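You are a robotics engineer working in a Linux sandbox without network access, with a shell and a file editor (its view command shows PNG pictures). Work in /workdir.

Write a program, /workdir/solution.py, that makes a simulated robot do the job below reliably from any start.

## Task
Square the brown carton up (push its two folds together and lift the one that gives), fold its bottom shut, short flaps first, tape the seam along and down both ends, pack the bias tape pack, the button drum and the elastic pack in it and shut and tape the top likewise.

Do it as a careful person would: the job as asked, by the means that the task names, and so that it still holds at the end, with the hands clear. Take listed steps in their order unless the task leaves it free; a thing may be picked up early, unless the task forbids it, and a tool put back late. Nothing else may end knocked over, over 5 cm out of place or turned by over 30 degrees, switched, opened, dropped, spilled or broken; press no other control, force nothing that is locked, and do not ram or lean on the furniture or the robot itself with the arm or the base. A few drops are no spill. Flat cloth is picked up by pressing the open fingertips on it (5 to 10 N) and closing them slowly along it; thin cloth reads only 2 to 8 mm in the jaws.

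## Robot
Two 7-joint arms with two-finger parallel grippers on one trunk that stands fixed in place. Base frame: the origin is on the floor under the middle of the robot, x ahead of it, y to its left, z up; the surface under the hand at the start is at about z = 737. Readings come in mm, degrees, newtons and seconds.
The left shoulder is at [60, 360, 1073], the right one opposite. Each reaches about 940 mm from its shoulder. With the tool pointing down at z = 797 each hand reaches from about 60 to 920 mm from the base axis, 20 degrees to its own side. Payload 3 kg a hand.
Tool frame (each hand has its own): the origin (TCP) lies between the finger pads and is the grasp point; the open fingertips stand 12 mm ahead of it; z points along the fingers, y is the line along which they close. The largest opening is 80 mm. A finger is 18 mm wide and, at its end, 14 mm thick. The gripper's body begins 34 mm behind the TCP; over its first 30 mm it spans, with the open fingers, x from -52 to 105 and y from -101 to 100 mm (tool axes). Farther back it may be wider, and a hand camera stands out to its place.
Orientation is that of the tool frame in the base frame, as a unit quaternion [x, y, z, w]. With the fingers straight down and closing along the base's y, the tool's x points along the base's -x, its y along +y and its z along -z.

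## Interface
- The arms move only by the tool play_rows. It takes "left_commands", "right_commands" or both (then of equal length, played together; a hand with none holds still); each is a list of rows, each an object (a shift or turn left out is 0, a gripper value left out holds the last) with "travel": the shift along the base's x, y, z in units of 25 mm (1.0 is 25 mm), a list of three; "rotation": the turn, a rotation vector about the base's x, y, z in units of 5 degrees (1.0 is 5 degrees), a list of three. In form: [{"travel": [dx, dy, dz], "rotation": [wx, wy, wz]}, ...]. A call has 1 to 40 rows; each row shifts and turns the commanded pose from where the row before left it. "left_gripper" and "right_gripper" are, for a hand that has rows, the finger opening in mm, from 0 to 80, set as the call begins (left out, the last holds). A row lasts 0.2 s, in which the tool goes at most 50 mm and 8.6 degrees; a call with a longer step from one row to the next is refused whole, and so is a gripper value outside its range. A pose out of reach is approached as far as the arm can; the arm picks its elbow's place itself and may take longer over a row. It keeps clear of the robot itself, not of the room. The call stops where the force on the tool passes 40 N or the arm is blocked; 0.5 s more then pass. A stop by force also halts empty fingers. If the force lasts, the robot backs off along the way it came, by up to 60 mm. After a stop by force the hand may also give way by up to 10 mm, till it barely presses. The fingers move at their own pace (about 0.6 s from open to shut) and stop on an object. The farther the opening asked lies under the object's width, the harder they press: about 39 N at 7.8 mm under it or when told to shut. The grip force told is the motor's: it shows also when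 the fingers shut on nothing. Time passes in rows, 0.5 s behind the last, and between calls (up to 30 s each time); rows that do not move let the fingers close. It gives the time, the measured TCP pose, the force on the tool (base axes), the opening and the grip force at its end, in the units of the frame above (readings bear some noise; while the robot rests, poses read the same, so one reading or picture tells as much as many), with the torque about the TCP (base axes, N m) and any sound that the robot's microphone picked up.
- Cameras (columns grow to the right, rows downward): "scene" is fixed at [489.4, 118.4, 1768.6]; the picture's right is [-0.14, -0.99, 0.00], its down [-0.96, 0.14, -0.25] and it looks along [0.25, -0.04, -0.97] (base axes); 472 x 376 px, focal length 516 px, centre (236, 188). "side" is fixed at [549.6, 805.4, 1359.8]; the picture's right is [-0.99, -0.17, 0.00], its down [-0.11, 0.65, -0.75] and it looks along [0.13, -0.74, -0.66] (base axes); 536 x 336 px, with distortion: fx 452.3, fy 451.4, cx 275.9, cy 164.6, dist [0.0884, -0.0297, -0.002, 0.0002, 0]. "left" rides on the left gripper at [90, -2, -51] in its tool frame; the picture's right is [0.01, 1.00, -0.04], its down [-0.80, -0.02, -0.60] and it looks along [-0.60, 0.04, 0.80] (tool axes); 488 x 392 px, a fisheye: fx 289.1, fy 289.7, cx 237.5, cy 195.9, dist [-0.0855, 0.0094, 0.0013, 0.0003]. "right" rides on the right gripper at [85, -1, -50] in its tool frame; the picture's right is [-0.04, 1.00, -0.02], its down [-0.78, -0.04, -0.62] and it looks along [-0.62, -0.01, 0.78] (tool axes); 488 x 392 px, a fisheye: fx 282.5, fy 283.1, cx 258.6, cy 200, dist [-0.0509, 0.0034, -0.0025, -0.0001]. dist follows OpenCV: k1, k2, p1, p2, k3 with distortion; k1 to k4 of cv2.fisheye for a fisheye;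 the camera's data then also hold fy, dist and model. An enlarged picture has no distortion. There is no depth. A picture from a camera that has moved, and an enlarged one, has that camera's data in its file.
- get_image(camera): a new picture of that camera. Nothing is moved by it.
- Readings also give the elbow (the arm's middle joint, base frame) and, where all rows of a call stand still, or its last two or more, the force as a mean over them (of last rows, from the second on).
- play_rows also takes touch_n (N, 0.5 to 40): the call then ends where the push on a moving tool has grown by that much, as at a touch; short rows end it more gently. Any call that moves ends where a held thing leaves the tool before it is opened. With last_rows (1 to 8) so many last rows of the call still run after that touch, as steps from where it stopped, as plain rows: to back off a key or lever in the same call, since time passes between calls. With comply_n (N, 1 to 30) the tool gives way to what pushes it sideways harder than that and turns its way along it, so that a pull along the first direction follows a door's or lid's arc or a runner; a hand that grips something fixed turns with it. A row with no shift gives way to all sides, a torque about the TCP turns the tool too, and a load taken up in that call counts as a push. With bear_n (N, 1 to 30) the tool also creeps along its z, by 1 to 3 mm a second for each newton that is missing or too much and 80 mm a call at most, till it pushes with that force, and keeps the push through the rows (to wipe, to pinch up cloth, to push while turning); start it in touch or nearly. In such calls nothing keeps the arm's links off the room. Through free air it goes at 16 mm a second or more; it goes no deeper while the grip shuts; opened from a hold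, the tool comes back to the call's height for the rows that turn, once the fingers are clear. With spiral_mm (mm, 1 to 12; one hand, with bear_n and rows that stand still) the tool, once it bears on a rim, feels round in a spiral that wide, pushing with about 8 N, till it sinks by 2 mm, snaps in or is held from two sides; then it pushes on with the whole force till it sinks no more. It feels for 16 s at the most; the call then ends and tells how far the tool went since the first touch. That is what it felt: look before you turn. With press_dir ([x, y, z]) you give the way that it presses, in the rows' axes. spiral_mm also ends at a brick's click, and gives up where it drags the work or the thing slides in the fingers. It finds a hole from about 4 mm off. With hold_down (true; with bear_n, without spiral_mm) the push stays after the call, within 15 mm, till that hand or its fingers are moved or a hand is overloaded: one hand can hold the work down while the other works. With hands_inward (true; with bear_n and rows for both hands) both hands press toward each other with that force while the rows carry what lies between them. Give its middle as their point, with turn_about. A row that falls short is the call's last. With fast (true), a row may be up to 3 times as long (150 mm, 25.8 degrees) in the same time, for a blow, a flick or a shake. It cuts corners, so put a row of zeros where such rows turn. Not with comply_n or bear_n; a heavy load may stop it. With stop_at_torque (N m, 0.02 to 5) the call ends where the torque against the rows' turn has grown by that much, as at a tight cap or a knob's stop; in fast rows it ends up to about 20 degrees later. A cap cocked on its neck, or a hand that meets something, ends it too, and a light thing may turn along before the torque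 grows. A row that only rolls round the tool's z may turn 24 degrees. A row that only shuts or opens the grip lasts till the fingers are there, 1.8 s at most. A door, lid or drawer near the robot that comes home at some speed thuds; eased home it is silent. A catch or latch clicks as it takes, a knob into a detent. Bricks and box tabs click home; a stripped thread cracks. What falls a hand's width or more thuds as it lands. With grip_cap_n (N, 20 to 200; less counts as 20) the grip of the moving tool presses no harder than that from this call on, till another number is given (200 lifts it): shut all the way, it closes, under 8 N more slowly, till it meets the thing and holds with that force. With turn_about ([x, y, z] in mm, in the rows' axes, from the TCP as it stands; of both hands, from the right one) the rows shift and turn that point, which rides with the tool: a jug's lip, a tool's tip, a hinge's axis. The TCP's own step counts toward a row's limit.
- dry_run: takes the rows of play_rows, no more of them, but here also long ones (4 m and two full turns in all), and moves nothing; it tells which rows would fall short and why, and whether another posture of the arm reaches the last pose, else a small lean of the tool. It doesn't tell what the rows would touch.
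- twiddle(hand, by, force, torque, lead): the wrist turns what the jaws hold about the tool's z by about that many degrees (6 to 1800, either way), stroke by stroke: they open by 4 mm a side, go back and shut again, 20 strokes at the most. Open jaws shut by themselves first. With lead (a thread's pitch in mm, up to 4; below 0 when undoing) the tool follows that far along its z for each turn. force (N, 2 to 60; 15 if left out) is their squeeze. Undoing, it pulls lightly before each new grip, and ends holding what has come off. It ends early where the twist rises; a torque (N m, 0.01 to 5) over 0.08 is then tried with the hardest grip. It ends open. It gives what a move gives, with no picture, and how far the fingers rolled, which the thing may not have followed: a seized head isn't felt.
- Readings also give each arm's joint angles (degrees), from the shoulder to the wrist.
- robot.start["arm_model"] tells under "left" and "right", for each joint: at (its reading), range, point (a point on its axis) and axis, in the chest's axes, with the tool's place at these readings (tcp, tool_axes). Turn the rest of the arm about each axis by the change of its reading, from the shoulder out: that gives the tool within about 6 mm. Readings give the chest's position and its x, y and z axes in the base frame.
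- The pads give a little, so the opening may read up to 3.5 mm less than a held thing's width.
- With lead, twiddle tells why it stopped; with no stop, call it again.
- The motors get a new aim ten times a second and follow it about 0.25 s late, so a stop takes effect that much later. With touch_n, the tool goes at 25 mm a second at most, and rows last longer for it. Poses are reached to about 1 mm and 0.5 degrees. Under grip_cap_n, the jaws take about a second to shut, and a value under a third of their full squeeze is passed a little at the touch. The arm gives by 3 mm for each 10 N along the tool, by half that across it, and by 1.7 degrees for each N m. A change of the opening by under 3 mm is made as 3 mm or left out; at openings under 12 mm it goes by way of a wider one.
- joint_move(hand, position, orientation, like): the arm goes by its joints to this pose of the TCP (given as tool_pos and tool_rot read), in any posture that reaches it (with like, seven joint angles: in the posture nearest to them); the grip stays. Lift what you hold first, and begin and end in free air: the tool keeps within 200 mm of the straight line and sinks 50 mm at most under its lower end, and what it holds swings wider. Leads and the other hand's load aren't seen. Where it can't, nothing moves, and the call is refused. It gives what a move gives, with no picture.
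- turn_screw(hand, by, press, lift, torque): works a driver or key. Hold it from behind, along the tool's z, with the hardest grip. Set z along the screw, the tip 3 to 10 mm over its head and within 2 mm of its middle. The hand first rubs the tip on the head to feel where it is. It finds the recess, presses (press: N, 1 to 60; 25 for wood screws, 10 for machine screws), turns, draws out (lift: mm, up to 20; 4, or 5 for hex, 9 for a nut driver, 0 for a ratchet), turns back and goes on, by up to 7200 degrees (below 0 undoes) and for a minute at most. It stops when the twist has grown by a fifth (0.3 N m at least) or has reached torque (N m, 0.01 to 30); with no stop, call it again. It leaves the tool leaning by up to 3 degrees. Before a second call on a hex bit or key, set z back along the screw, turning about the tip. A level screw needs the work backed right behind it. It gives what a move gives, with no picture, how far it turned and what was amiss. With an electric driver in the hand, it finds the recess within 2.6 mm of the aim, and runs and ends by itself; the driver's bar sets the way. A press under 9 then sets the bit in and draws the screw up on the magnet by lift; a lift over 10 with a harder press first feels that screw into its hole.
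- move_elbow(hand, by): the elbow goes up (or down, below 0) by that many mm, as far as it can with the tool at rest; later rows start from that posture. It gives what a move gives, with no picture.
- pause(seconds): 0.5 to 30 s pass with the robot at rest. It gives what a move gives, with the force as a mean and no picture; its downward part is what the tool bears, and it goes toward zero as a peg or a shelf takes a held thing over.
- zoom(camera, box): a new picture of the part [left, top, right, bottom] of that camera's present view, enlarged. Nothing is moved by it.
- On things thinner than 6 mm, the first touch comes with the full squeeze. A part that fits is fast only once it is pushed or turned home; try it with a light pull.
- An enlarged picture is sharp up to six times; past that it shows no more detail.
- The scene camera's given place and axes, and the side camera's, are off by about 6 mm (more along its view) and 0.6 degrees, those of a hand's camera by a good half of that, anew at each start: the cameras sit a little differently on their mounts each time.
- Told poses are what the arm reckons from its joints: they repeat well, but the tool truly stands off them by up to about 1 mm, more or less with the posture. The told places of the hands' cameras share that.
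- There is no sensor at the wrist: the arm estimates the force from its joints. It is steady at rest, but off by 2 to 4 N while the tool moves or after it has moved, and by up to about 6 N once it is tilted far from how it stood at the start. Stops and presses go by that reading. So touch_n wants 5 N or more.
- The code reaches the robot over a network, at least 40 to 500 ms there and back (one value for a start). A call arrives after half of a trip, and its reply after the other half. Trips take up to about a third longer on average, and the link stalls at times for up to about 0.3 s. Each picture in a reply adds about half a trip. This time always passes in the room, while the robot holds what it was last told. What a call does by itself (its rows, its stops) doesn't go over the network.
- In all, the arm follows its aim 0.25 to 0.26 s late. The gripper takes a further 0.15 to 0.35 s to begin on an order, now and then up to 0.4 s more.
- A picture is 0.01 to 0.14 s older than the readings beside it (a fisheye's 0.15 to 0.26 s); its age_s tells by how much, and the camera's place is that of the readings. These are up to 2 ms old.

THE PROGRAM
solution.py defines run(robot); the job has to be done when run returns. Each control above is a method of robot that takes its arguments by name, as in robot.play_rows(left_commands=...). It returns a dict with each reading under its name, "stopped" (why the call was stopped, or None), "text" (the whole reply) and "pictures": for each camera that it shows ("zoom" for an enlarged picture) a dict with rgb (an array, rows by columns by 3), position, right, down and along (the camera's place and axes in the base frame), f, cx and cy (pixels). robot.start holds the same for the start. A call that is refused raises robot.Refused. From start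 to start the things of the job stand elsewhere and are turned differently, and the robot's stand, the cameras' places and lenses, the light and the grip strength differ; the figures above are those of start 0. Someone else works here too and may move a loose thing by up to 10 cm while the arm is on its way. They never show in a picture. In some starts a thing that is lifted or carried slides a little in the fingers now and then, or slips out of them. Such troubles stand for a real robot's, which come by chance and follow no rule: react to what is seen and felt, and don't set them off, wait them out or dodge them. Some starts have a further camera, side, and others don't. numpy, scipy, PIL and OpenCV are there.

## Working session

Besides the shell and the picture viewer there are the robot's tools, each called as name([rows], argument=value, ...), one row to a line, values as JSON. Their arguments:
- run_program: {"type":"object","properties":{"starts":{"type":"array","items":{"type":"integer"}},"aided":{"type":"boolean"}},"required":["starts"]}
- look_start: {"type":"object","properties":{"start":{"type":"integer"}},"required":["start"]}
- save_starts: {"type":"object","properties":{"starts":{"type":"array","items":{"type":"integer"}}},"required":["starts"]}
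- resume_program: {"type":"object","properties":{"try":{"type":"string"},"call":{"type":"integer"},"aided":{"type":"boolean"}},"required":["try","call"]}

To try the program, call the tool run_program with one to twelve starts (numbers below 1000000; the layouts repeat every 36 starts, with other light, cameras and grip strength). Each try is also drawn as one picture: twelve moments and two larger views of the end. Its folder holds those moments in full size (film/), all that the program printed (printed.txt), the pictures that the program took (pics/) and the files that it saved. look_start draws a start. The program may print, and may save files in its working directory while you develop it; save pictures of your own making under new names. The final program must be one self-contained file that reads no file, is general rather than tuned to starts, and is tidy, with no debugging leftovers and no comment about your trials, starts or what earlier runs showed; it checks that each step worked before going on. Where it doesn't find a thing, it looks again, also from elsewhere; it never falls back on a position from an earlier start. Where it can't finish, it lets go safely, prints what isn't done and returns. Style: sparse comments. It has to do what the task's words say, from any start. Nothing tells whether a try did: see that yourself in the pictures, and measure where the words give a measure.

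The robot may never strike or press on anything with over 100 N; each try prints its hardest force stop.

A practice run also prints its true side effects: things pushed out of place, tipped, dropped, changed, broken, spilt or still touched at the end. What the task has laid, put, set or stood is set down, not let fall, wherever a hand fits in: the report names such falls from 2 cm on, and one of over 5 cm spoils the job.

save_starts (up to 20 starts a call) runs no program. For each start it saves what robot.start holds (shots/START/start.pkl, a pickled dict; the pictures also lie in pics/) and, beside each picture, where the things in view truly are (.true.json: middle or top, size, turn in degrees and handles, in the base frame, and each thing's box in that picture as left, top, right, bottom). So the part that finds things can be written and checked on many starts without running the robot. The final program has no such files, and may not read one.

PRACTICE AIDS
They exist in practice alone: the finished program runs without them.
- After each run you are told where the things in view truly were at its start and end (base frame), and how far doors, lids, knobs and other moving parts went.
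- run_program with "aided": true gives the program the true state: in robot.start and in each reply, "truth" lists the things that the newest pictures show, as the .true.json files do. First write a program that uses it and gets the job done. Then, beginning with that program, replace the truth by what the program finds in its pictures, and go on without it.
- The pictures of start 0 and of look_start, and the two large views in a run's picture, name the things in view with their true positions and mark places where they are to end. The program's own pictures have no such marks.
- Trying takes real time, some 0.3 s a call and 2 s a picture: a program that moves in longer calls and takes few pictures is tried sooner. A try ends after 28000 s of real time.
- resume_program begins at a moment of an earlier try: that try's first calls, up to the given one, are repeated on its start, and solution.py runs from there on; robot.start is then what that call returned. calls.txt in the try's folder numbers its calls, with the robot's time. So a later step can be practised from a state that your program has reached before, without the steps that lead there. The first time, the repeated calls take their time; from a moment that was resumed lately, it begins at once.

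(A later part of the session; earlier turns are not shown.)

```bash
cd /workdir && ls && wc -l src/* && cat src/10_math.py src/40_rig.py src/50_job.py
```

```text
__pycache__
build.py
cmp.py
dev.py
ed.py
exp
gaps.py
k2.py
k3.py
k4.py
k5.py
k6.py
k7.py
k8.py
k9.py
kin.py
last.sh
lg.sh
lib.py
m.png
m2.png
mk.sh
mock.py
mont.py
mv.sh
pics
rect.py
runs
shots
sm.sh
solution.py
src
start0
t1.py
vt
   99 src/10_math.py
   89 src/20_view.py
  129 src/30_find.py
   93 src/35_carton.py
  140 src/40_rig.py
  250 src/50_job.py
  161 src/55_fold.py
  180 src/60_tape.py
  121 src/65_pack.py
   11 src/90_run.py
 1273 total
"""Erect a flat carton, tape its bottom, pack three things in it and tape its top."""
import itertools

import cv2
import numpy as np
from scipy import ndimage, optimize
from scipy.spatial.transform import Rotation

HANDS = ('left', 'right')
X, Y, Z = np.eye(3)


class Failed(Exception):
    """A step did not work."""


class Slipped(Failed):
    """What a hand held has left it."""


def vec(*a):
    return np.array(a, float)


def norm(v):
    return float(np.linalg.norm(v))


def unit(v):
    v = np.asarray(v, float)
    return v / (np.linalg.norm(v, axis=-1, keepdims=True) + 1e-12)


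def cos(deg):
    return np.cos(np.radians(deg))


def sin(deg):
    return np.sin(np.radians(deg))


def wrap(deg, period=360):
    return (deg + period / 2) % period - period / 2


def rot(axis, deg):
    x, y, z = unit(axis)
    k = np.array([[0, -z, y], [z, 0, -x], [-y, x, 0]])
    return np.eye(3) + sin(deg) * k + (1 - cos(deg)) * k @ k


def rotvec(m):
    return np.degrees(Rotation.from_matrix(m).as_rotvec())


def aim(z, x):
    """Tool orientation with the fingers along z and the camera's side toward x."""
    z = unit(z)
    x = unit(x - z * (x @ z))
    return np.column_stack([x, np.cross(z, x), z])


def down(yaw):
    return rot(Z, yaw) @ aim(-Z, -X)


def ramp(a, lo, hi):
    return np.clip((a - lo) / (hi - lo), 0, 1)


def block(xs, ys, zs):
    return np.array(list(itertools.product(xs, ys, zs)), float)


def disc(x, y, radius, zs, n=20):
    return np.array([(x + radius * cos(a), y + radius * sin(a), z) for a in np.arange(n) * 360 / n for z in zs])


class Frame:
    """A place and a turn about the vertical; u and v are its level axes."""

    def __init__(self, x, y, yaw, z):
        self.origin, self.yaw, self.axes = vec(x, y, z), float(yaw), rot(Z, yaw)
        self.u, self.v = self.axes[:, 0], self.axes[:, 1]
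        self.state = vec(x, y, yaw, z)

    def __call__(self, u, v, w):
        return self.place(vec(u, v, w))

    def at(self, z):
        return Frame(*self.state[:3], z)

    def place(self, points):
        return points @ self.axes.T + self.origin

    def local(self, points):
        return (points - self.origin) @ self.axes


class Arm:
    """The kinematics of one arm."""

    def __init__(self, model, chest):
        self.at, self.axes, self.points = vec(*model['at']), unit(model['axis']), np.array(model['point']) + chest
        self.tcp, self.turn = vec(*model['tcp']) + chest, np.array(model['tool_axes']).T
        self.low, self.high = np.array(model['range']).T
        self.shoulder = self.points[0]

    def forward(self, joints):
        turn, shift, axes, points = np.eye(3), np.zeros(3), [], []
        for axis, point, angle in zip(self.axes, self.points, joints - self.at):
            axes.append(turn @ axis)
            points.append(turn @ point + shift)
            turn = turn @ rot(axis, angle)
            shift = points[-1] - turn @ point
        return turn @ self.tcp + shift, turn @ self.turn, np.array(axes), np.array(points)

    def posture(self, pose, roll=-45):
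        """Joint angles with the elbow up that give a pose, and their least distance from the joints' ends."""
        joints = vec(10, 20, 0, 110, 0, 60, roll)
        for _ in range(60):
            pos, turn, axes, points = self.forward(joints)
            error = np.r_[(pose[0] - pos) / 300, np.radians(rotvec(pose[1] @ turn.T))]
            jacobian = np.vstack([np.cross(axes, pos - points).T / 300, axes.T])
            inverse = jacobian.T @ np.linalg.inv(jacobian @ jacobian.T + 1e-4 * np.eye(6))
            upright = -0.5 * np.radians(joints[2]) * np.eye(7)[2]
            step = np.degrees(inverse @ (error - jacobian @ upright) + upright)
            joints = joints + step * min(1, 15 / (abs(step).max() + 1e-9))
            joints[:6] = np.clip(joints, self.low, self.high)[:6]
            if abs(step).max() < 0.1:
                break
        middle = (self.low[6] + self.high[6]) / 2
        joints[6] = middle + wrap(joints[6] - middle)
        margin = min(*(joints - self.low), *(self.high - joints), joints[3] - 30)
        return joints, margin if norm(error) < 0.01 else -300 * norm(error)


class Rig:
    """Both arms and the cameras. A pose is a pair of a position and an orientation matrix."""

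    def __init__(self, robot):
        self.robot, self.now, self.heard, self.settled = robot, robot.start, '', True
        self.arms = {h: Arm(robot.start['arm_model'][h], vec(*robot.start['chest position'])) for h in HANDS}
        self.aims = {h: self.pose(h) for h in HANDS}
        self.tones, self.shifts = {}, {}

    def pose(self, hand):
        return vec(*self.now[hand + '_tool_pos']), Rotation.from_quat(self.now[hand + '_tool_rot']).as_matrix()

    def force(self, hand):
        return vec(*self.now[hand + '_wrist_force'])

    def width(self, hand):
        return self.now[hand + '_grip_width']

    def go(self, left=(), right=(), step=45, turn=8, still=0, opening=None, **options):
        """Lead the hands through their poses in step; tells whether a touch that was asked for ended it."""
        paths = {h: path for h, path in zip(HANDS, (left, right)) if path}
        rows = {h: [] for h in paths}
        for i in range(max(map(len, paths.values()))):
            goals = {h: path[min(i, len(path) - 1)] for h, path in paths.items()}
            moves = {h: (p - self.aims[h][0], rotvec(r @ self.aims[h][1].T)) for h, (p, r) in goals.items()}
            n = int(max(max(norm(a) / step, norm(b) / turn) for a, b in moves.values())) + 1
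            for h, (a, b) in moves.items():
                rows[h] += [{'travel': (a / n / 25).tolist(), 'rotation': (b / n / 5).tolist()}] * n
            self.aims.update(goals)
        rows = {h: r + [{'travel': [0, 0, 0]}] * still for h, r in rows.items()}
        grips = {} if opening is None else {h + '_gripper': float(w) for h, w in zip(paths, np.clip(opening, (0, 0), 80))}
        for i in range(0, max(map(len, rows.values())), 40):
            self.now = self.robot.play_rows(**{h + '_commands': r[i:i + 40] for h, r in rows.items()}, **grips, **options)
            self.heard += ' '.join(line for line in self.now['text'].split('\n') if 'heard' in line)
            self.settled, grips = still > 1, {}
            if self.now['stopped']:
                return self.after_stop({h: [self.aims[h]] for h in HANDS if h not in paths}, 'touch_n' in options)
        if 'out of reach' in self.now['text'] and any(norm(self.pose(h)[0] - self.aims[h][0]) > 6 for h in paths):
            self.aims.update({h: self.pose(h) for h in paths})
            raise Failed('a pose is out of reach')
        return False

    def after_stop(self, idle, feeling):
        """A stop slackens both arms; a hand that only held something down takes up its pressure again."""
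        why, slipped = self.now['stopped'], 'left the tool' in self.now['text']
        self.aims = {h: self.pose(h) for h in HANDS}
        if (slipped or feeling) and any(norm(path[0][0] - self.aims[h][0]) > 2 for h, path in idle.items()):
            self.go(**idle, step=3)
        if slipped or not feeling:
            raise (Slipped if slipped else Failed)(why)
        return True

    def move(self, hand, *poses, **options):
        return self.go(**{hand: poses}, **options)

    def both(self, *pairs, **options):
        return self.go(*zip(*pairs), **options)

    def nudge(self, hand, shift, **options):
        return self.move(hand, shifted(self.aims[hand], shift), **options)

    def grip(self, hand, opening, **options):
        self.move(hand, self.aims[hand], opening=opening, still=5, **options)
        return self.width(hand)

    def swing(self, hand, pose):
        """Go through free air by the joints, which also unwinds the wrist and raises the elbow."""
        arm = self.arms[hand]
        joints, _ = arm.posture(pose)
        for _ in range(3):
            try:
                self.now = self.robot.joint_move(hand=hand, position=pose[0].tolist(), like=joints.tolist(),
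                                                 orientation=Rotation.from_matrix(pose[1]).as_quat().tolist())
            except self.robot.Refused:
                continue
            self.aims[hand], self.settled = self.pose(hand), False
            return self.after_stop({}, False) if self.now['stopped'] else None
        way = np.linspace(self.now[hand + '_joint angles'], joints, 9)[1:-1]
        places = np.linspace(self.aims[hand][0], pose[0], 9)[1:-1]
        return self.move(hand, *((place, arm.forward(q)[1]) for place, q in zip(places, way)), pose)

    def look(self, camera):
        if not self.settled:
            self.now, self.settled = self.robot.pause(seconds=0.5), True
        view = View(self.robot.get_image(camera=camera)['pictures'][camera], self.tones.get(camera))
        self.tones[camera] = view.tone
        if camera in self.shifts:
            view.eye += self.pose(camera)[1] @ self.shifts[camera]
        return view


def shifted(pose, shift):
    return pose[0] + shift, pose[1]


def touching(point, normal, turn, opening=0, side=None):
    """The pose in which the fingertips, or only the one toward side, meet a plane at this point."""
    spans = (-opening / 2 - 13.5, opening / 2 + 13.5) if side is None else np.sign(turn[:, 1] @ side) * (opening / 2 + vec(0, 13.5))
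    tips = block((-9, 9), spans, [12]) @ turn.T
    gaps = tips @ normal - (tips @ normal).min()
    lead = np.average(tips - np.outer(gaps, normal), 0, np.exp(-gaps))
    return point - lead, turn
TIP = 12.4
RIM_UPSIDE_DOWN, RIM_UPRIGHT = 173, 99.5
BODY = np.vstack([patch(-30, 30, -105, 105), patch(-60, 110, -45, 45)]) - 60 * Z
PACK_LEAN = 8
PLACES = {'bias tape pack': (-27, 8), 'button drum': (39, 14), 'elastic pack': (-24, 38)}


class Job:
    """The carton's frame has u along its seam, to the right or away, and its origin level with the upper flaps' creases."""

    def __init__(self, robot):
        self.rig = Rig(robot)
        self.table, self.flat, self.opened, self.box, self.gun = 737.0, None, 0, None, None
        self.gun_home, self.hold, self.laid = None, None, set()
        self.taken_at, self.goods, self.tumbled = None, {}, set()
        self.bench, self.lay_at, self.fold_at, self.tape_at, self.turn_at = None, None, None, None, None

    def steps(self):
        return [
            ('find the carton and the tape gun', self.survey),
            ('slide the carton into reach', self.slide),
            ('square the carton up', self.square),
            ('stand it upside down', self.stand_up),
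            ('fold the short bottom flaps', lambda: self.fold_short_flaps(0)),
            ('fold the long bottom flaps', lambda: self.fold_long_flaps(False)),
            ('tape the bottom', self.tape),
            ('turn the carton over', self.turn_over),
            ('open it wide', self.open_wide),
            *((f'pack the {name}', lambda name=name: self.pack(name)) for name in GOODS),
            ('fold the short top flaps', lambda: self.fold_short_flaps(-66)),
            ('fold the long top flaps', lambda: self.fold_long_flaps(True)),
            ('tape the top', self.tape),
        ]

    def lift_hands(self, height=300, hands=HANDS):
        rig = self.rig
        rig.go(**{h: [shifted(rig.aims[h], Z * max(self.table + height - rig.aims[h][0][2], 0))] for h in hands}, step=25)

    def within_reach(self, hand, point, reach=750):
        out = (point - self.rig.arms[hand].shoulder) * (1, 1, 0)
        return point - unit(out) * max(norm(out) - reach, 0)

    def travel(self, pair):
        """Bring both hands to these poses, by the joints where they have far to turn."""
        rig = self.rig
        if all(norm(rotvec(pose[1] @ rig.aims[h][1].T)) < 95 and abs(rig.now[h + '_joint angles'][2]) < 35 for h, pose in zip(HANDS, pair)):
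            rig.both(pair)
        else:
            for hand, pose in zip(HANDS, pair):
                rig.swing(hand, pose)

    def veer(self, hand, pose, **options):
        """Take a hand, pointing down, to a pose the way round that its wrist allows."""
        (a, start), (b, end), middle = self.rig.aims[hand], pose, {'left': -50, 'right': 70}[hand]
        first, last = (middle + wrap(np.degrees(np.arctan2(-r[1, 0], -r[0, 0])) - middle) for r in (start, end))
        halfway = [((a + b) / 2, rot(Z, (last - first) / 2) @ start)] if abs(last - first) > 120 else []
        self.rig.move(hand, *halfway, pose, **options)

    def intrusion(self, pose):
        """How far a hand that is low over the table would reach into the standing carton."""
        return np.maximum((124, 92) - abs(self.box.local(pose[0] + BODY @ pose[1].T))[:, :2], 0).min(1).max()

    def watch(self, middle, half, height, yaw=0):
        """Look at a place from its left and from its right."""
        at = Frame(*middle[:2], yaw, self.table)
        self.travel([(self.within_reach(h, at(0, s * half, height)), down(yaw - s * 90)) for h, s in zip(HANDS, (1, -1))])
        return [self.rig.look(h) for h in HANDS]

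    def overview(self, n=0):
        x, y, yaw = ((430, 0, 25), (480, 110, 40), (480, -110, 10))[n % 3]
        self.travel([(vec(x, y + 520, 1120), down(-yaw)), (vec(x, y - 330, 1120), down(yaw))])
        return [self.rig.look(camera) for camera in ('left', 'right', 'scene')]

    def survey(self):
        rig = self.rig
        shots = {h: [(View(rig.now['pictures'][h]), *rig.pose(h), rig.width(h))] for h in HANDS}
        for hand, view in zip(HANDS, self.overview()):
            rig.shifts[hand] = camera_shift(shots[hand] + [(view, *rig.pose(hand), rig.width(hand))])
        self.map_bench()

    def map_bench(self):
        for n in range(3):
            views = self.overview(n)
            self.flat = find_flat(views, self.table)
            self.gun = find_gun(views[:1], self.table) or find_gun(views[2:], self.table)
            if self.flat and self.gun:
                break
        else:
            raise Failed('the tape gun is not in sight' if self.flat else 'the carton is not in sight')
        close = fit_flat(self.watch(self.flat.origin, 170, 190), self.flat, True, (30, 20, 10, 5))
        by_scene = close and fit_flat(views[2:], self.flat.at(close.origin[2]))
        if by_scene and norm(close.origin - by_scene.origin) < 45:
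            self.flat, self.table = close, close.origin[2]
            views[2].eye += close.origin - by_scene.origin
        self.bench = bench = Bench(views, self.flat, self.gun)
        self.tape_at = bench.spot(np.vstack([patch(-260, 130, -100, 100), patch(130, 225, 20, 120), patch(-20, 60, 100, 220)]),
                                  Frame(550, 100, 14, self.table), range(540, 561, 10), range(20, 161, 10), [14], 130)
        lane = self.tape_at.origin[1]
        self.turn_at = bench.spot(np.vstack([patch(-130, 130, -100, 160), patch(-70, 70, -200, 200)]), Frame(530, lane, 10, self.table),
                                  range(500, 561, 10), np.arange(-60, 41, 10) + lane, [10], 130)
        self.fold_at = bench.spot(np.vstack([patch(-135, 135, -90, 135), patch(-235, 235, 20, 70)]), Frame(470, lane, -90, self.table),
                                  range(400, 521, 10), np.arange(-40, 41, 10) + lane, [-90], 100)
        self.lay_at = bench.spot(np.vstack([patch(-215, 215, -130, 130), patch(-345, 345, -30, 30), patch(-280, -215, -105, 105)]),
                                 Frame(490, 60, -90, self.table), range(380, 541, 15), range(-60, 181, 15), (-96, -90, -84), 100)

    def see_flat(self):
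        for _ in range(4):
            if self.opened < 10:
                found = fit_flat(self.watch(self.flat.origin, 170, 170), self.flat)
            else:
                found, self.opened = fit_tube(self.watch(self.flat(-60, 0, 0), 230, 280), self.flat)
            if found is None:
                self.map_bench()
                continue
            moved, self.flat = norm(found.origin - self.flat.origin), found
            if moved < 30:
                return
        raise Failed('the flat carton is not in sight')

    def feel(self, hand, depth):
        """Lower a hand until its fingertips touch; gives the height of what they touch."""
        if not self.rig.nudge(hand, -depth * Z, step=2, touch_n=7):
            raise Failed('the fingers met nothing')
        return self.rig.pose(hand)[0][2] - TIP

    def slide(self, within=20):
        for _ in range(7):
            self.see_flat()
            if self.opened > 40 or norm((self.flat.origin - self.lay_at.origin)[:2]) + abs(wrap(self.flat.yaw - self.lay_at.yaw)) * 2 < within:
                return
            route = self.bench.route(self.flat, self.lay_at)
            whole = abs(route[-1].yaw - self.flat.yaw)
            share = whole / np.ceil(whole / 62 + 1e-6)
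            self.drag([self.flat] + [f for f in route if abs(f.yaw - self.flat.yaw) < share + 1])
        raise Failed('the carton does not slide')

    def drag(self, frames):
        """Slide the flat carton through these frames under a fingertip of each hand."""
        rig = self.rig
        spots = block(range(-160, 161, 20), range(-105, 106, 35), [0])
        tracks = np.array([f.place(spots) for f in frames])
        strain = [np.maximum(np.linalg.norm((tracks - rig.arms[h].shoulder)[..., :2], axis=2).max(0) - 755, 0)
                  + np.maximum(25 - self.bench.inset(tracks).min(0), 0) for h in HANDS]
        apart = (tracks[:, :, None, 1] - tracks[:, None, :, 1]).min(0)
        cost = (20 * (strain[0][:, None] + strain[1] + np.maximum(225 - apart, 0))
                + np.linalg.norm(spots[:, None] + spots, axis=2) + np.linalg.norm(spots[:, None] - spots, axis=2) / 2)
        pair = spots[list(np.unravel_index(cost.argmin(), cost.shape))]
        middle = (frames[0].yaw + frames[-1].yaw) / 2

        def poses(frame, heights):
            return [(vec(*frame.place(p)[:2], z), down(frame.yaw - middle - s * 90)) for p, z, s in zip(pair, heights, (1, -1))]

        rig.both(poses(frames[0], [self.table + 110] * 2), poses(frames[0], [self.table + 38] * 2), opening=0, step=25, still=1)
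        tops = vec(*(self.feel(h, 36) for h in HANDS))
        self.table = tops.mean() - 10.5
        rig.both(poses(frames[0], tops + TIP - 3.5), step=2)
        self.flat = frames[-1].at(self.table)
        try:
            rig.both(*(poses(f, tops + TIP - 3.5) for f in frames[1:]), step=18, turn=5)
        except Failed as trouble:
            print('Sliding stopped:', trouble)
        self.lift_hands(110)

    def square(self):
        for _ in range(4):
            try:
                self.open_tube()
            except Failed as trouble:
                print('Squaring stopped:', trouble)
                self.rig.nudge('right', self.flat.u * 70 + Z * 10, step=10)
            self.lift_hands(260)
            self.opened = 75
            self.slide(within=35)
            if self.opened > 60:
                return
        raise Failed('the carton does not stay open')

    def open_tube(self):
        """Push the folds together, lift the one that gives, then bend the creases past square so that they stay."""
        rig, flat = self.rig, self.flat

        def stop(u, w, lean=0):
            return self.flat(-u, 0, w), rot(flat.v, -lean) @ down(flat.yaw)

        def lever(u, w):
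            return self.flat(u, 0, w), down(flat.yaw + 180)

        def arc(angle, out=0):
            return lever(44 + 150 * cos(angle) + out, 10 + 150 * sin(angle))

        def hook(angle, press=-1, out=0):
            lean = np.interp(angle, (84, 104), (12, 2))
            tip = self.flat(150 * cos(angle) - 49 + out, 0, 8 + 150 * sin(angle) - press)
            return touching(tip, Z, aim(-flat.u * sin(lean) - Z * cos(lean), -flat.v), 80, -flat.u)

        shut = self.opened < 12
        rig.both(*((stop(207, w), lever(207, w if shut else 170)) for w in (170, 30)), opening=40, step=25, still=1)
        level = self.feel('left', 28)
        if abs(level - self.table) > 5.5:
            raise Failed('a finger came down on the carton')
        self.table, self.flat = level, flat.at(level)
        if shut:
            rig.both((stop(207, 13.5), lever(207, 14)), step=5)
            rig.both((stop(197, 13.5), lever(197, 14)), (stop(186, 13.5), lever(186, 17.5)), step=3)
            if (rig.force('right') - rig.force('left')) @ flat.u < 18:
                raise Failed('the folds are not between the fingers')
            rig.move('right', *(lever(184 - w * w / 300, 17.5 + w) for w in (4, 12, 20, 30, 40)), step=3)
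            rig.move('left', stop(193, 13.5))
            rig.move('right', *map(arc, (20, 30, 45)), step=8)
            rig.move('left', stop(194, 15.5, 3), stop(200, 17, 25), turn=2.5)
            rig.move('right', *map(arc, (60, 75, 60, 45, 35, 25)), arc(25, 30), lever(215, 125), step=10)
        else:
            rig.move('left', stop(215, 30, 25), stop(215, 17, 25), stop(200, 17, 25), step=8)
        low = 19 if shut else self.opened - 5
        rig.move('right', hook(low, -50, 16), opening=80)
        rig.move('right', hook(low, 0, 16), *map(hook, np.linspace(low, 55, 4)), step=8)
        rig.move('left', stop(199, 21, 30))
        rig.move('right', hook(70, 1), hook(84, 10), step=8)
        rig.move('left', stop(214, 31, 30), stop(219, 90, 30), stop(310, 230, 30), step=25)
        rig.move('right', hook(94, 10), *(hook(angle, 8) for angle in (104, 118, 133, 118, 104, 86)), hook(74, -8), hook(68, -50), step=9)

    def see_box(self, guess, lane):
        """Find the standing carton near a guess; gives how far it is out of square."""
        for half, height, spread in ((235, 300, 24), (300, 380, 120)):
            found, skew = fit_box(self.watch(guess.origin, half, height, lane), guess, self.table, spread)
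            if found:
                self.box = found
                return skew
        raise Failed('the carton is not where it was set')

    def stand_up(self):
        rig, flat = self.rig, self.flat
        middle, goal = flat(-75 + 116 * cos(self.opened) / sin(self.opened), 0, 120), self.fold_at.at(self.table)

        def clamp(point, gap, roll, u):
            return [(point + s * u * (124 + gap), aim(-s * u, rot(-u, roll - 12) @ Z)) for s in (-1, 1)]

        self.travel(clamp(middle + Z * 160, 70, 0, flat.u))
        rig.both(clamp(middle + Z * 70, 30, 0, flat.u), clamp(middle, 20, 0, flat.u), opening=40, step=25)
        self.squeeze(clamp(middle, -3, 0, flat.u))
        rig.both(clamp(middle + Z * 90, -3, 0, flat.u), *(clamp(goal(0, 44, w), -3, 90, goal.u) for w in (210, 140)), step=15)
        rig.both(clamp(goal(0, 44, 126), -3, 90, goal.u), step=3)
        rig.both(clamp(goal(0, 44, 127), 25, 90, goal.u), step=8)
        rig.both(clamp(goal(0, 44, 200), 30, 70, goal.u), clamp(goal(0, 44, 320), 100, 0, goal.u))
        self.see_box(goal.at(self.table + RIM_UPSIDE_DOWN), 0)

    def squeeze(self, pair):
        self.rig.both(pair, step=4)
        if (self.rig.force('left') - self.rig.force('right')) @ unit(pair[0][0] - pair[1][0]) < 10:
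            raise Failed('the carton is not between the hands')
```

```bash
cd /workdir && cat src/55_fold.py src/60_tape.py
```

```text
    def flap(self, side, along, angle, radius, off=0):
        """A point off the outer face of a flap that is turned inward by this angle, and that face's normal."""
        box = self.box
        out = {'left': -box.u, 'right': box.u, 'near': -box.v, 'far': box.v}[side]
        crease = box(0, along, 0) + 112 * out if side in HANDS else box(along, 0, 4) + 77 * out
        normal = out * cos(angle) + Z * sin(angle)
        return crease + (Z * cos(angle) - out * sin(angle)) * radius + normal * (2 + off), normal

    def raised(self, pose, height=300):
        return vec(*pose[0][:2], max(pose[0][2], self.table + height)), pose[1]

    def pinch(self, hand):
        if not 1.5 < self.rig.grip(hand, 0, grip_cap_n=200) < 7:
            self.rig.grip(hand, 40)
            raise Failed('the fingers missed the flap')

    def fold_short_flaps(self, far_angle):
        """Fold each short flap against the other hand, and tip the far long flap over them so that they stay down."""
        rig, box = self.rig, self.box
        level, steep = aim(box.u * cos(12) - Z * sin(12), Z), aim(-Z, -box.v)

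        def left(angle, radius, off=0):
            return self.flap('left', -38, angle, radius, off)[0] - level @ vec(-9, 0, 12), level

        def right(angle, radius, off=0):
            return self.flap('right', -38, angle, radius, off)[0] + box.u * 33.5 + Z * TIP, steep

        def end(angle, along=-93, off=0):
            point, normal = self.flap('far', along, angle, 58, off - 2)
            return point, rot(normal, 10) @ aim(box.u, np.cross(box.u, normal))

        def far(angle, off=0):
            return touching(*self.flap('far', 70, angle, 44 / sin(angle), off), steep, 80)

        self.travel([self.raised(left(0, 0, 90), 320), self.raised(right(0, 0, 90), 320)])
        rig.both((left(0, 0, 40), right(0, 62, 40)), (left(0, 0, 10), right(0, 62, 12)), opening=(0, 40), step=25)
        rig.both(*((left(0, 0, 3), right(*p)) for p in ((0, 62), (15, 60), (30, 58), (45, 58), (60, 60), (75, 62), (90, 62, -5))), step=8)
        rig.move('left', left(0, 10, 14), left(0, 62, 14), step=20)
        rig.move('left', *(left(*p) for p in ((0, 62), (15, 59), (30, 56), (45, 50), (60, 42), (75, 36), (90, 33, -10))), step=8)
        rig.move('right', (box(80, -38, 19), steep), (box(35, -38, 20), steep), step=8)
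        rig.grip('right', 80)
        rig.move('right', (box(0, -38, 22), steep), (box(0, -38, 12.5), steep), step=8)
        if rig.force('right')[2] > 20:
            raise Failed('the short flaps do not go down')
        rig.move('left', (box(-100, -38, 30), level), (box(-170, -38, 45), level), step=15)
        rig.move('left', end(far_angle, -160), opening=64)
        rig.move('left', end(far_angle), step=12)
        self.pinch('left')
        rig.move('left', *map(end, np.linspace(far_angle, 60, 10)[1:]), turn=6)
        rig.move('right', (box(0, -38, 72), steep), (box(70, 42, 72), steep), far(60, 2), step=18)
        rig.move('left', end(60, off=7), opening=22, still=3)
        rig.move('left', end(60, -160, 7), step=15)
        rig.move('right', far(75), far(90), far(90, -6), step=6, still=2)
        rig.move('left', self.raised(end(0, -260)))
        if far_angle:
            self.press_far_flap()
        rig.move('right', (box(70, 36, 60), steep), (box(95, 36, 104), steep), step=20)
        self.take_near_flap()

    def press_far_flap(self):
        rig, box = self.rig, self.box

        def far(radius, off, along=-92):
            return touching(*self.flap('far', along, 90, radius, off), aim(box.u * 0.14 - box.v * sin(35) - Z * cos(35), -box.u))

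        rig.swing('left', self.raised(far(0, 0, -170)))
        rig.move('left', far(20, 95, -110), far(28, 78), opening=0)
        rig.move('left', far(45, -6), step=4)

    def take_near_flap(self):
        turn = aim(-Z, self.box.u)
        self.rig.move('right', (self.box(78, -77, 106), turn), opening=44)
        self.rig.move('right', (self.box(78, -77, 66), turn), step=10)
        self.pinch('right')

    def tow(self, goal, hands=('right',)):
        """Slide the carton to another place by the flap that the right hand holds."""
        start, end = self.box.state, goal.at(self.box.origin[2]).state
        end[2] = start[2] + wrap(end[2] - start[2])
        frames = [Frame(*s) for s in np.linspace(start, end, 9)[1:]]
        held = {h: (self.box.local(self.rig.aims[h][0]), self.box.axes.T @ self.rig.aims[h][1]) for h in hands}
        self.rig.go(**{h: [(f.place(pos), f.axes @ turn) for f in frames] for h, (pos, turn) in held.items()}, turn=6.5)
        if self.rig.width('right') < 1.5:
            raise Slipped('the flap slipped from the fingers')
        self.box = frames[-1]

    def fold_long_flaps(self, far_held):
        """Turn the carton lengthwise and shut it; the right hand stays on the seam."""
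        self.tow(self.tape_at, HANDS if far_held else ['right'])
        rig, box = self.rig, self.box
        aslant = unit(box.u - box.v)

        def near(angle, off=0):
            turn = aim(-aslant * sin(30) - Z * cos(30), aslant)
            return touching(*self.flap('near', 17, angle, 58 - angle / 9, off), turn, 80, -box.v)

        if not far_held:
            self.press_far_flap()
        rig.grip('right', 80)
        rig.move('right', near(0, 15))
        rig.move('right', *map(near, range(0, 81, 20)), near(90, -9), step=8)
        if rig.pose('right')[0][2] > near(90, 6)[0][2]:
            raise Failed('the long flaps do not lie flat')
        rig.nudge('left', 40 * (box.v + Z), step=15)

    def shove(self, goal):
        """Push the shut carton away along its seam, as far as a goal."""
        rig, box = self.rig, self.box
        way = box.local(goal.origin)[0]
        if way < 20:
            return

        def behind(u, w):
            return box(u - 123, 0, w), down(box.yaw)

        rig.go([(self.within_reach('left', box(way, 300, 130)), rig.aims['left'][1])], [behind(-22, 110), behind(-22, 45)], opening=80)
        rig.move('right', behind(-22, -14), behind(way, -14), behind(way - 12, -14), step=9)
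        rig.move('right', behind(way - 12, 110))
        self.box = Frame(*box(way, 0, 0)[:2], *box.state[2:])

    def turn_over(self):
        """Tip the carton over twice between both hands, end over end."""
        self.shove(self.turn_at)
        self.see_box(self.box, self.box.yaw)
        rig, start, foot = self.rig, self.box.at(self.table), self.turn_at.at(self.table)

        def clamp(u, w, roll, gap=-6, pitch=0, at=foot):
            turns = [rot(at.u, s * pitch) @ aim(-s * at.v, rot(at.v, roll) @ Z) for s in (1, -1)]
            return [touching(at(u, s * (79 + gap), w), s * at.v, turn, 50) for s, turn in zip((1, -1), turns)]

        self.travel(clamp(0, 300, -35, 90, at=start))
        rig.both(clamp(-45, 210, -35, 25, at=start), clamp(-45, 135, -35, 18, at=start), opening=50, step=30)
        self.squeeze(clamp(-45, 135, -35, at=start))
        rig.both(clamp(-45, 222, -35, at=start), clamp(25, 222, 55), clamp(25, 172, 55), step=18)
        rig.both(clamp(25, 158, 55), step=3)
        rig.both(clamp(25, 159, 55, 20), step=8)
        rig.both(clamp(-20, 159, -17, 20), clamp(-20, 159, -90, 20))
        self.squeeze(clamp(-20, 159, -90))
        rig.both(clamp(-20, 198, -90), clamp(45, 198, 0), clamp(45, 150, 0), clamp(45, 104, 0, pitch=6), step=18)
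        rig.both(clamp(45, 87, 0, pitch=6), step=3)
        rig.both(clamp(45, 89, 0, 15, 6), step=8)
        rig.both(clamp(45, 200, 0, 30, 6), clamp(0, 300, 0, 90, 6))
        self.see_box(foot.at(self.table + RIM_UPRIGHT), foot.yaw)

    def open_wide(self):
        """Bend the far flap outward to let the hand's camera by, and turn the carton crosswise for packing."""
        rig, box = self.rig, self.box

        def inside(angle, off=0, radius=58):
            point, normal = self.flap('far', -25, -angle, radius, -4 - off)
            return touching(point, -normal, aim(-box.v * sin(10) - Z * cos(10), box.v))

        rig.move('right', self.raised((box(78, -77, 0), aim(-Z, box.u)), 260))
        self.take_near_flap()
        rig.move('left', inside(0, 10, 150), inside(0, 10, 95), opening=60)
        rig.move('left', inside(0, 10), *map(inside, (20, 45, 70, 90, 110, 130, 110, 90, 70)), inside(60, 10, 100), step=9)
        rig.move('left', self.raised((self.fold_at(-235, 0, 0), down(-90))))
        self.tow(self.fold_at)
        rig.grip('right', 40)
        self.lift_hands()
        self.see_box(self.box, 0)
    def gun_grasp(self, gun):
        """The pose on the gun's handle, leaning sideways where a neighbour asks for it."""
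        left, right = (self.bench.room(gun.place(patch(-20, 0, v, v + 20))).min() < 6 for v in (85, -105))
        return gun(0, 0, 33), rot(gun.u, 7 * left - 7 * right) @ rot(gun.v, -18) @ down(gun.yaw)

    def look_for_gun(self):
        rig = self.rig
        self.lift_hands(330, ['left'])
        for x, y, yaw in ((430, 250, 0), (520, 420, -70), (600, 250, -20), (400, 420, -30)):
            rig.swing('left', (vec(x, self.tape_at.origin[1] + y, self.table + 380), down(yaw) @ rot(Y, 15)))
            found = find_gun([rig.look('left')], self.table) or find_gun([rig.look('scene')], self.table)
            if found:
                return found
        raise Failed('the tape gun is not in sight')

    def drag_gun(self, twist):
        """Slide the gun under two fingertips into the open."""
        rig, hub = self.rig, self.gun(76, 26, 57 + TIP)
        way = (self.gun_home(40, 0, 0) - hub) * (1, 1, 0)
        poses = [(hub, down(yaw) @ rot(Y, lean)) for yaw in range(-180, 100, 15) for lean in (0, -25, 25)]
        poses.sort(key=lambda p: 9 * self.intrusion(p) + norm(rotvec(p[1] @ down(0).T)))
        pose = next((p for p in poses if rig.arms['left'].posture(p)[1] > 8), None)
        if pose is None:
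            raise Failed('the tape gun is out of reach')
        self.veer('left', self.raised(pose, 260), opening=50)
        rig.move('left', shifted(pose, Z * 45), step=25, still=1)
        top = vec(*hub[:2], self.feel('left', 55) + TIP - 4)
        rig.move('left', (top, pose[1]), step=2)
        rig.move('left', (top + unit(way) * min(norm(way), 130), rot(Z, twist) @ pose[1]), step=10, turn=4)
        self.lift_hands(260, ['left'])

    def fetch_gun(self):
        rig = self.rig
        for _ in range(8):
            self.gun = self.gun or self.look_for_gun()
            pose = self.gun_grasp(self.gun)
            awkward = rig.arms['left'].posture(pose)[1] < 5
            if self.gun_home and (awkward or self.intrusion(pose)):
                self.drag_gun(40 * awkward)
                self.gun = None
                continue
            self.veer('left', self.raised(pose, rig.aims['left'][0][2] - self.table), opening=56)
            rig.move('left', shifted(pose, Z * 130))
            before, self.gun = self.gun, find_gun([rig.look('left')], self.table)
            if self.gun and norm(before.origin - self.gun.origin) < 20 and self.grip_gun():
                return
        raise Failed('the tape gun could not be picked up')

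    def grip_gun(self):
        rig, pose = self.rig, self.gun_grasp(self.gun)
        rig.move('left', shifted(pose, Z * 45), step=25, still=1)
        if not rig.move('left', pose, step=5, touch_n=12):
            rig.grip('left', 30)
            rig.nudge('left', self.gun.u * 18, step=4)
            if 17 < rig.grip('left', 0, grip_cap_n=200) < 27:
                self.gun_home, self.hold = self.gun_home or self.gun, (vec(12, 0, 33), rot(Y, -17) @ down(0))
            else:
                rig.grip('left', 56)
        rig.move('left', shifted(pose, Z * 100), step=20)
        return self.hold is not None

    def over_gun_home(self, height):
        return shifted(self.gun_grasp(self.gun_home), self.gun_home.u * 12 + Z * height)

    def return_gun(self):
        rig = self.rig
        rig.move('left', self.over_gun_home(100), self.over_gun_home(25), step=25, turn=6, still=1)
        rig.move('left', self.over_gun_home(-4), step=3, touch_n=9)
        if rig.width('left') < 15:
            raise Slipped('the hand is empty')
        rig.grip('left', 56)
        self.gun, self.hold = self.gun_home, None
        self.lift_hands(hands=['left'])

    def roller(self, u, w, steep, v=0):
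        """The left hand's pose that puts the gun's roller at this place, with the gun pointing down so steeply."""
        ahead = -self.box.u * cos(steep) - Z * sin(steep)
        gun = np.column_stack([ahead, np.cross(self.box.v, ahead), self.box.v])
        return self.box(u, v, w) + gun @ (self.hold[0] - GUN_ROLLER), gun @ self.hold[1]

    def roll(self, *places, stretch=None, **options):
        """Lead the roller through these places; tells whether tape has been heard to unwind on this stretch."""
        self.rig.heard = ''
        self.rig.move('left', *(self.roller(*p) for p in places), **options)
        if self.rig.width('left') < 15:
            raise Slipped('the hand is empty')
        if stretch and 'rip' in self.rig.heard:
            self.laid.add(stretch)
        return stretch in self.laid

    def beside_seam(self, height):
        return touching(self.box(30, -56, 6 + height), Z, aim(self.box.v * sin(35) - Z * cos(35), -self.box.v))

    def tape_wall(self, side, heights, depths, steep, step):
        """Roll along an end wall bit by bit, and press again, deeper, where the tape is not heard to take."""
        for w in heights:
            run_up = []
            for depth in depths:
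                if self.roll(*run_up, (side * depth, w, steep), stretch=(side, w), step=step, still=2):
                    break
                run_up = [(side * 140, w, steep)] * 2
        if sum((side, w) in self.laid for w in heights) < 2:
            raise Failed('the tape does not take on an end of the carton')

    def tape_near_end(self):
        self.roll((-160, 45, 88), (-150, -14, 92), (-142, -39, 92), step=20)
        self.tape_wall(-1, (-39, -22, -3), (113, 106, 99), 92, 43)
        self.roll((-124, 4, 92), (-122, 28, 92), step=6)

    def tape_seam(self):
        rig, roll = self.rig, self.roll
        roll((-107, 32, 94), step=20, still=2)
        free = rig.force('left')[2]
        for w in range(16, 0, -3):
            roll((-107, w, 94), step=4, still=2)
            if rig.force('left')[2] > free + 7:
                break
        rise = rig.pose('left')[0][2] - rig.aims['left'][0][2]
        self.hold = self.hold[0] - X * (w + rise - 16.5), self.hold[1]
        if not roll((-50, 12, 94), stretch='start', step=6):
            raise Failed('the tape does not take on the seam')
        rig.nudge('right', Z * 25, step=15)
        rig.move('right', self.beside_seam(14))
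        rig.move('right', self.beside_seam(-6), step=3)
        if not all([roll((u, 12, steep), stretch=u, step=8, turn=5) for u, steep in ((5, 94), (55, 93), (105, 90))]):
            raise Failed('the tape does not run along the seam')

    def tape_far_end(self):
        """Push the carton nearer with the roller, so that the gun has room to lie low, and roll down the far end."""
        rig, roll = self.rig, self.roll
        roll((110, 17, 80), (112, 19, 40), (133, 19, 37), (138, -4, 37), (138, -20, 37), step=8, turn=5)
        rig.move('right', self.beside_seam(18), step=10)
        way = min(self.box.origin[0] - 385, self.bench.inset(self.box.origin) - 65) / self.box.u[0]
        self.box = Frame(*self.box(-max(way, 0), 0, 0)[:2], *self.box.state[2:])
        rig.both((self.roller(125, -20, 37), self.beside_seam(18)), step=6)
        rig.move('right', self.beside_seam(-6), step=3)
        roll((138, -10, 37), (138, -2, 24), step=10, turn=5, still=1)
        low = np.clip(24 - (rig.arms['left'].high[6] - rig.now['left_joint angles'][6]), 12, 24)
        roll((136, 0, low), turn=5)
        self.tape_wall(1, (0, -18, -37), (116, 112, 108), low, 7)
        roll((116, -42, low), (138, -42, low), step=5)

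    def run_gun(self, stages):
        """Fetch the gun, straighten it against the carton's side, work off the stages and lay it down again."""
        rig, roll = self.rig, self.roll
        if stages:
            rig.swing('left', (self.box.at(self.table)(0, 215, 240), down(self.box.yaw - 90)))
            self.box = fit_box([rig.look('left')], self.box, self.table, 48)[0] or self.box
        self.fetch_gun()
        if norm(self.gun.origin - self.gun_home.origin) > 60:
            self.lift_hands(self.box.origin[2] - self.table + 60, ['left'])
            self.veer('left', self.raised(self.over_gun_home(0), rig.aims['left'][0][2] - self.table), step=25, turn=6)
        if stages:
            roll((90, -55, 90, 225), step=25, turn=6)
            roll((20, -55, 90, 150), (20, -55, 90, 109), step=12)
            roll((20, -55, 90, 125), (-40, 45, 90, 125), step=20)
            while stages:
                stages[0]()
                del stages[0]
            roll((175, -50, 45), (240, -50, 85), step=12, turn=6)
            roll((250, -50, 90, 225), step=25)
        self.return_gun()

    def tape(self):
        rig, stages = self.rig, [self.tape_near_end, self.tape_seam, self.tape_far_end]
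        self.laid = set()
        rig.move('left', self.raised(shifted(rig.aims['left'], self.box.v * 120), 280))
        for _ in range(4):
            try:
                self.run_gun(stages)
                break
            except Slipped:
                print('The tape gun slipped from the fingers.')
                self.gun, self.hold = None, None
                rig.grip('left', 56)
                self.lift_hands(330, ['left'])
        else:
            raise Failed('the tape gun keeps slipping')
        rig.nudge('right', Z * 30, step=15)
        rig.move('right', self.raised(shifted(rig.aims['right'], -self.box.v * 150)))
```

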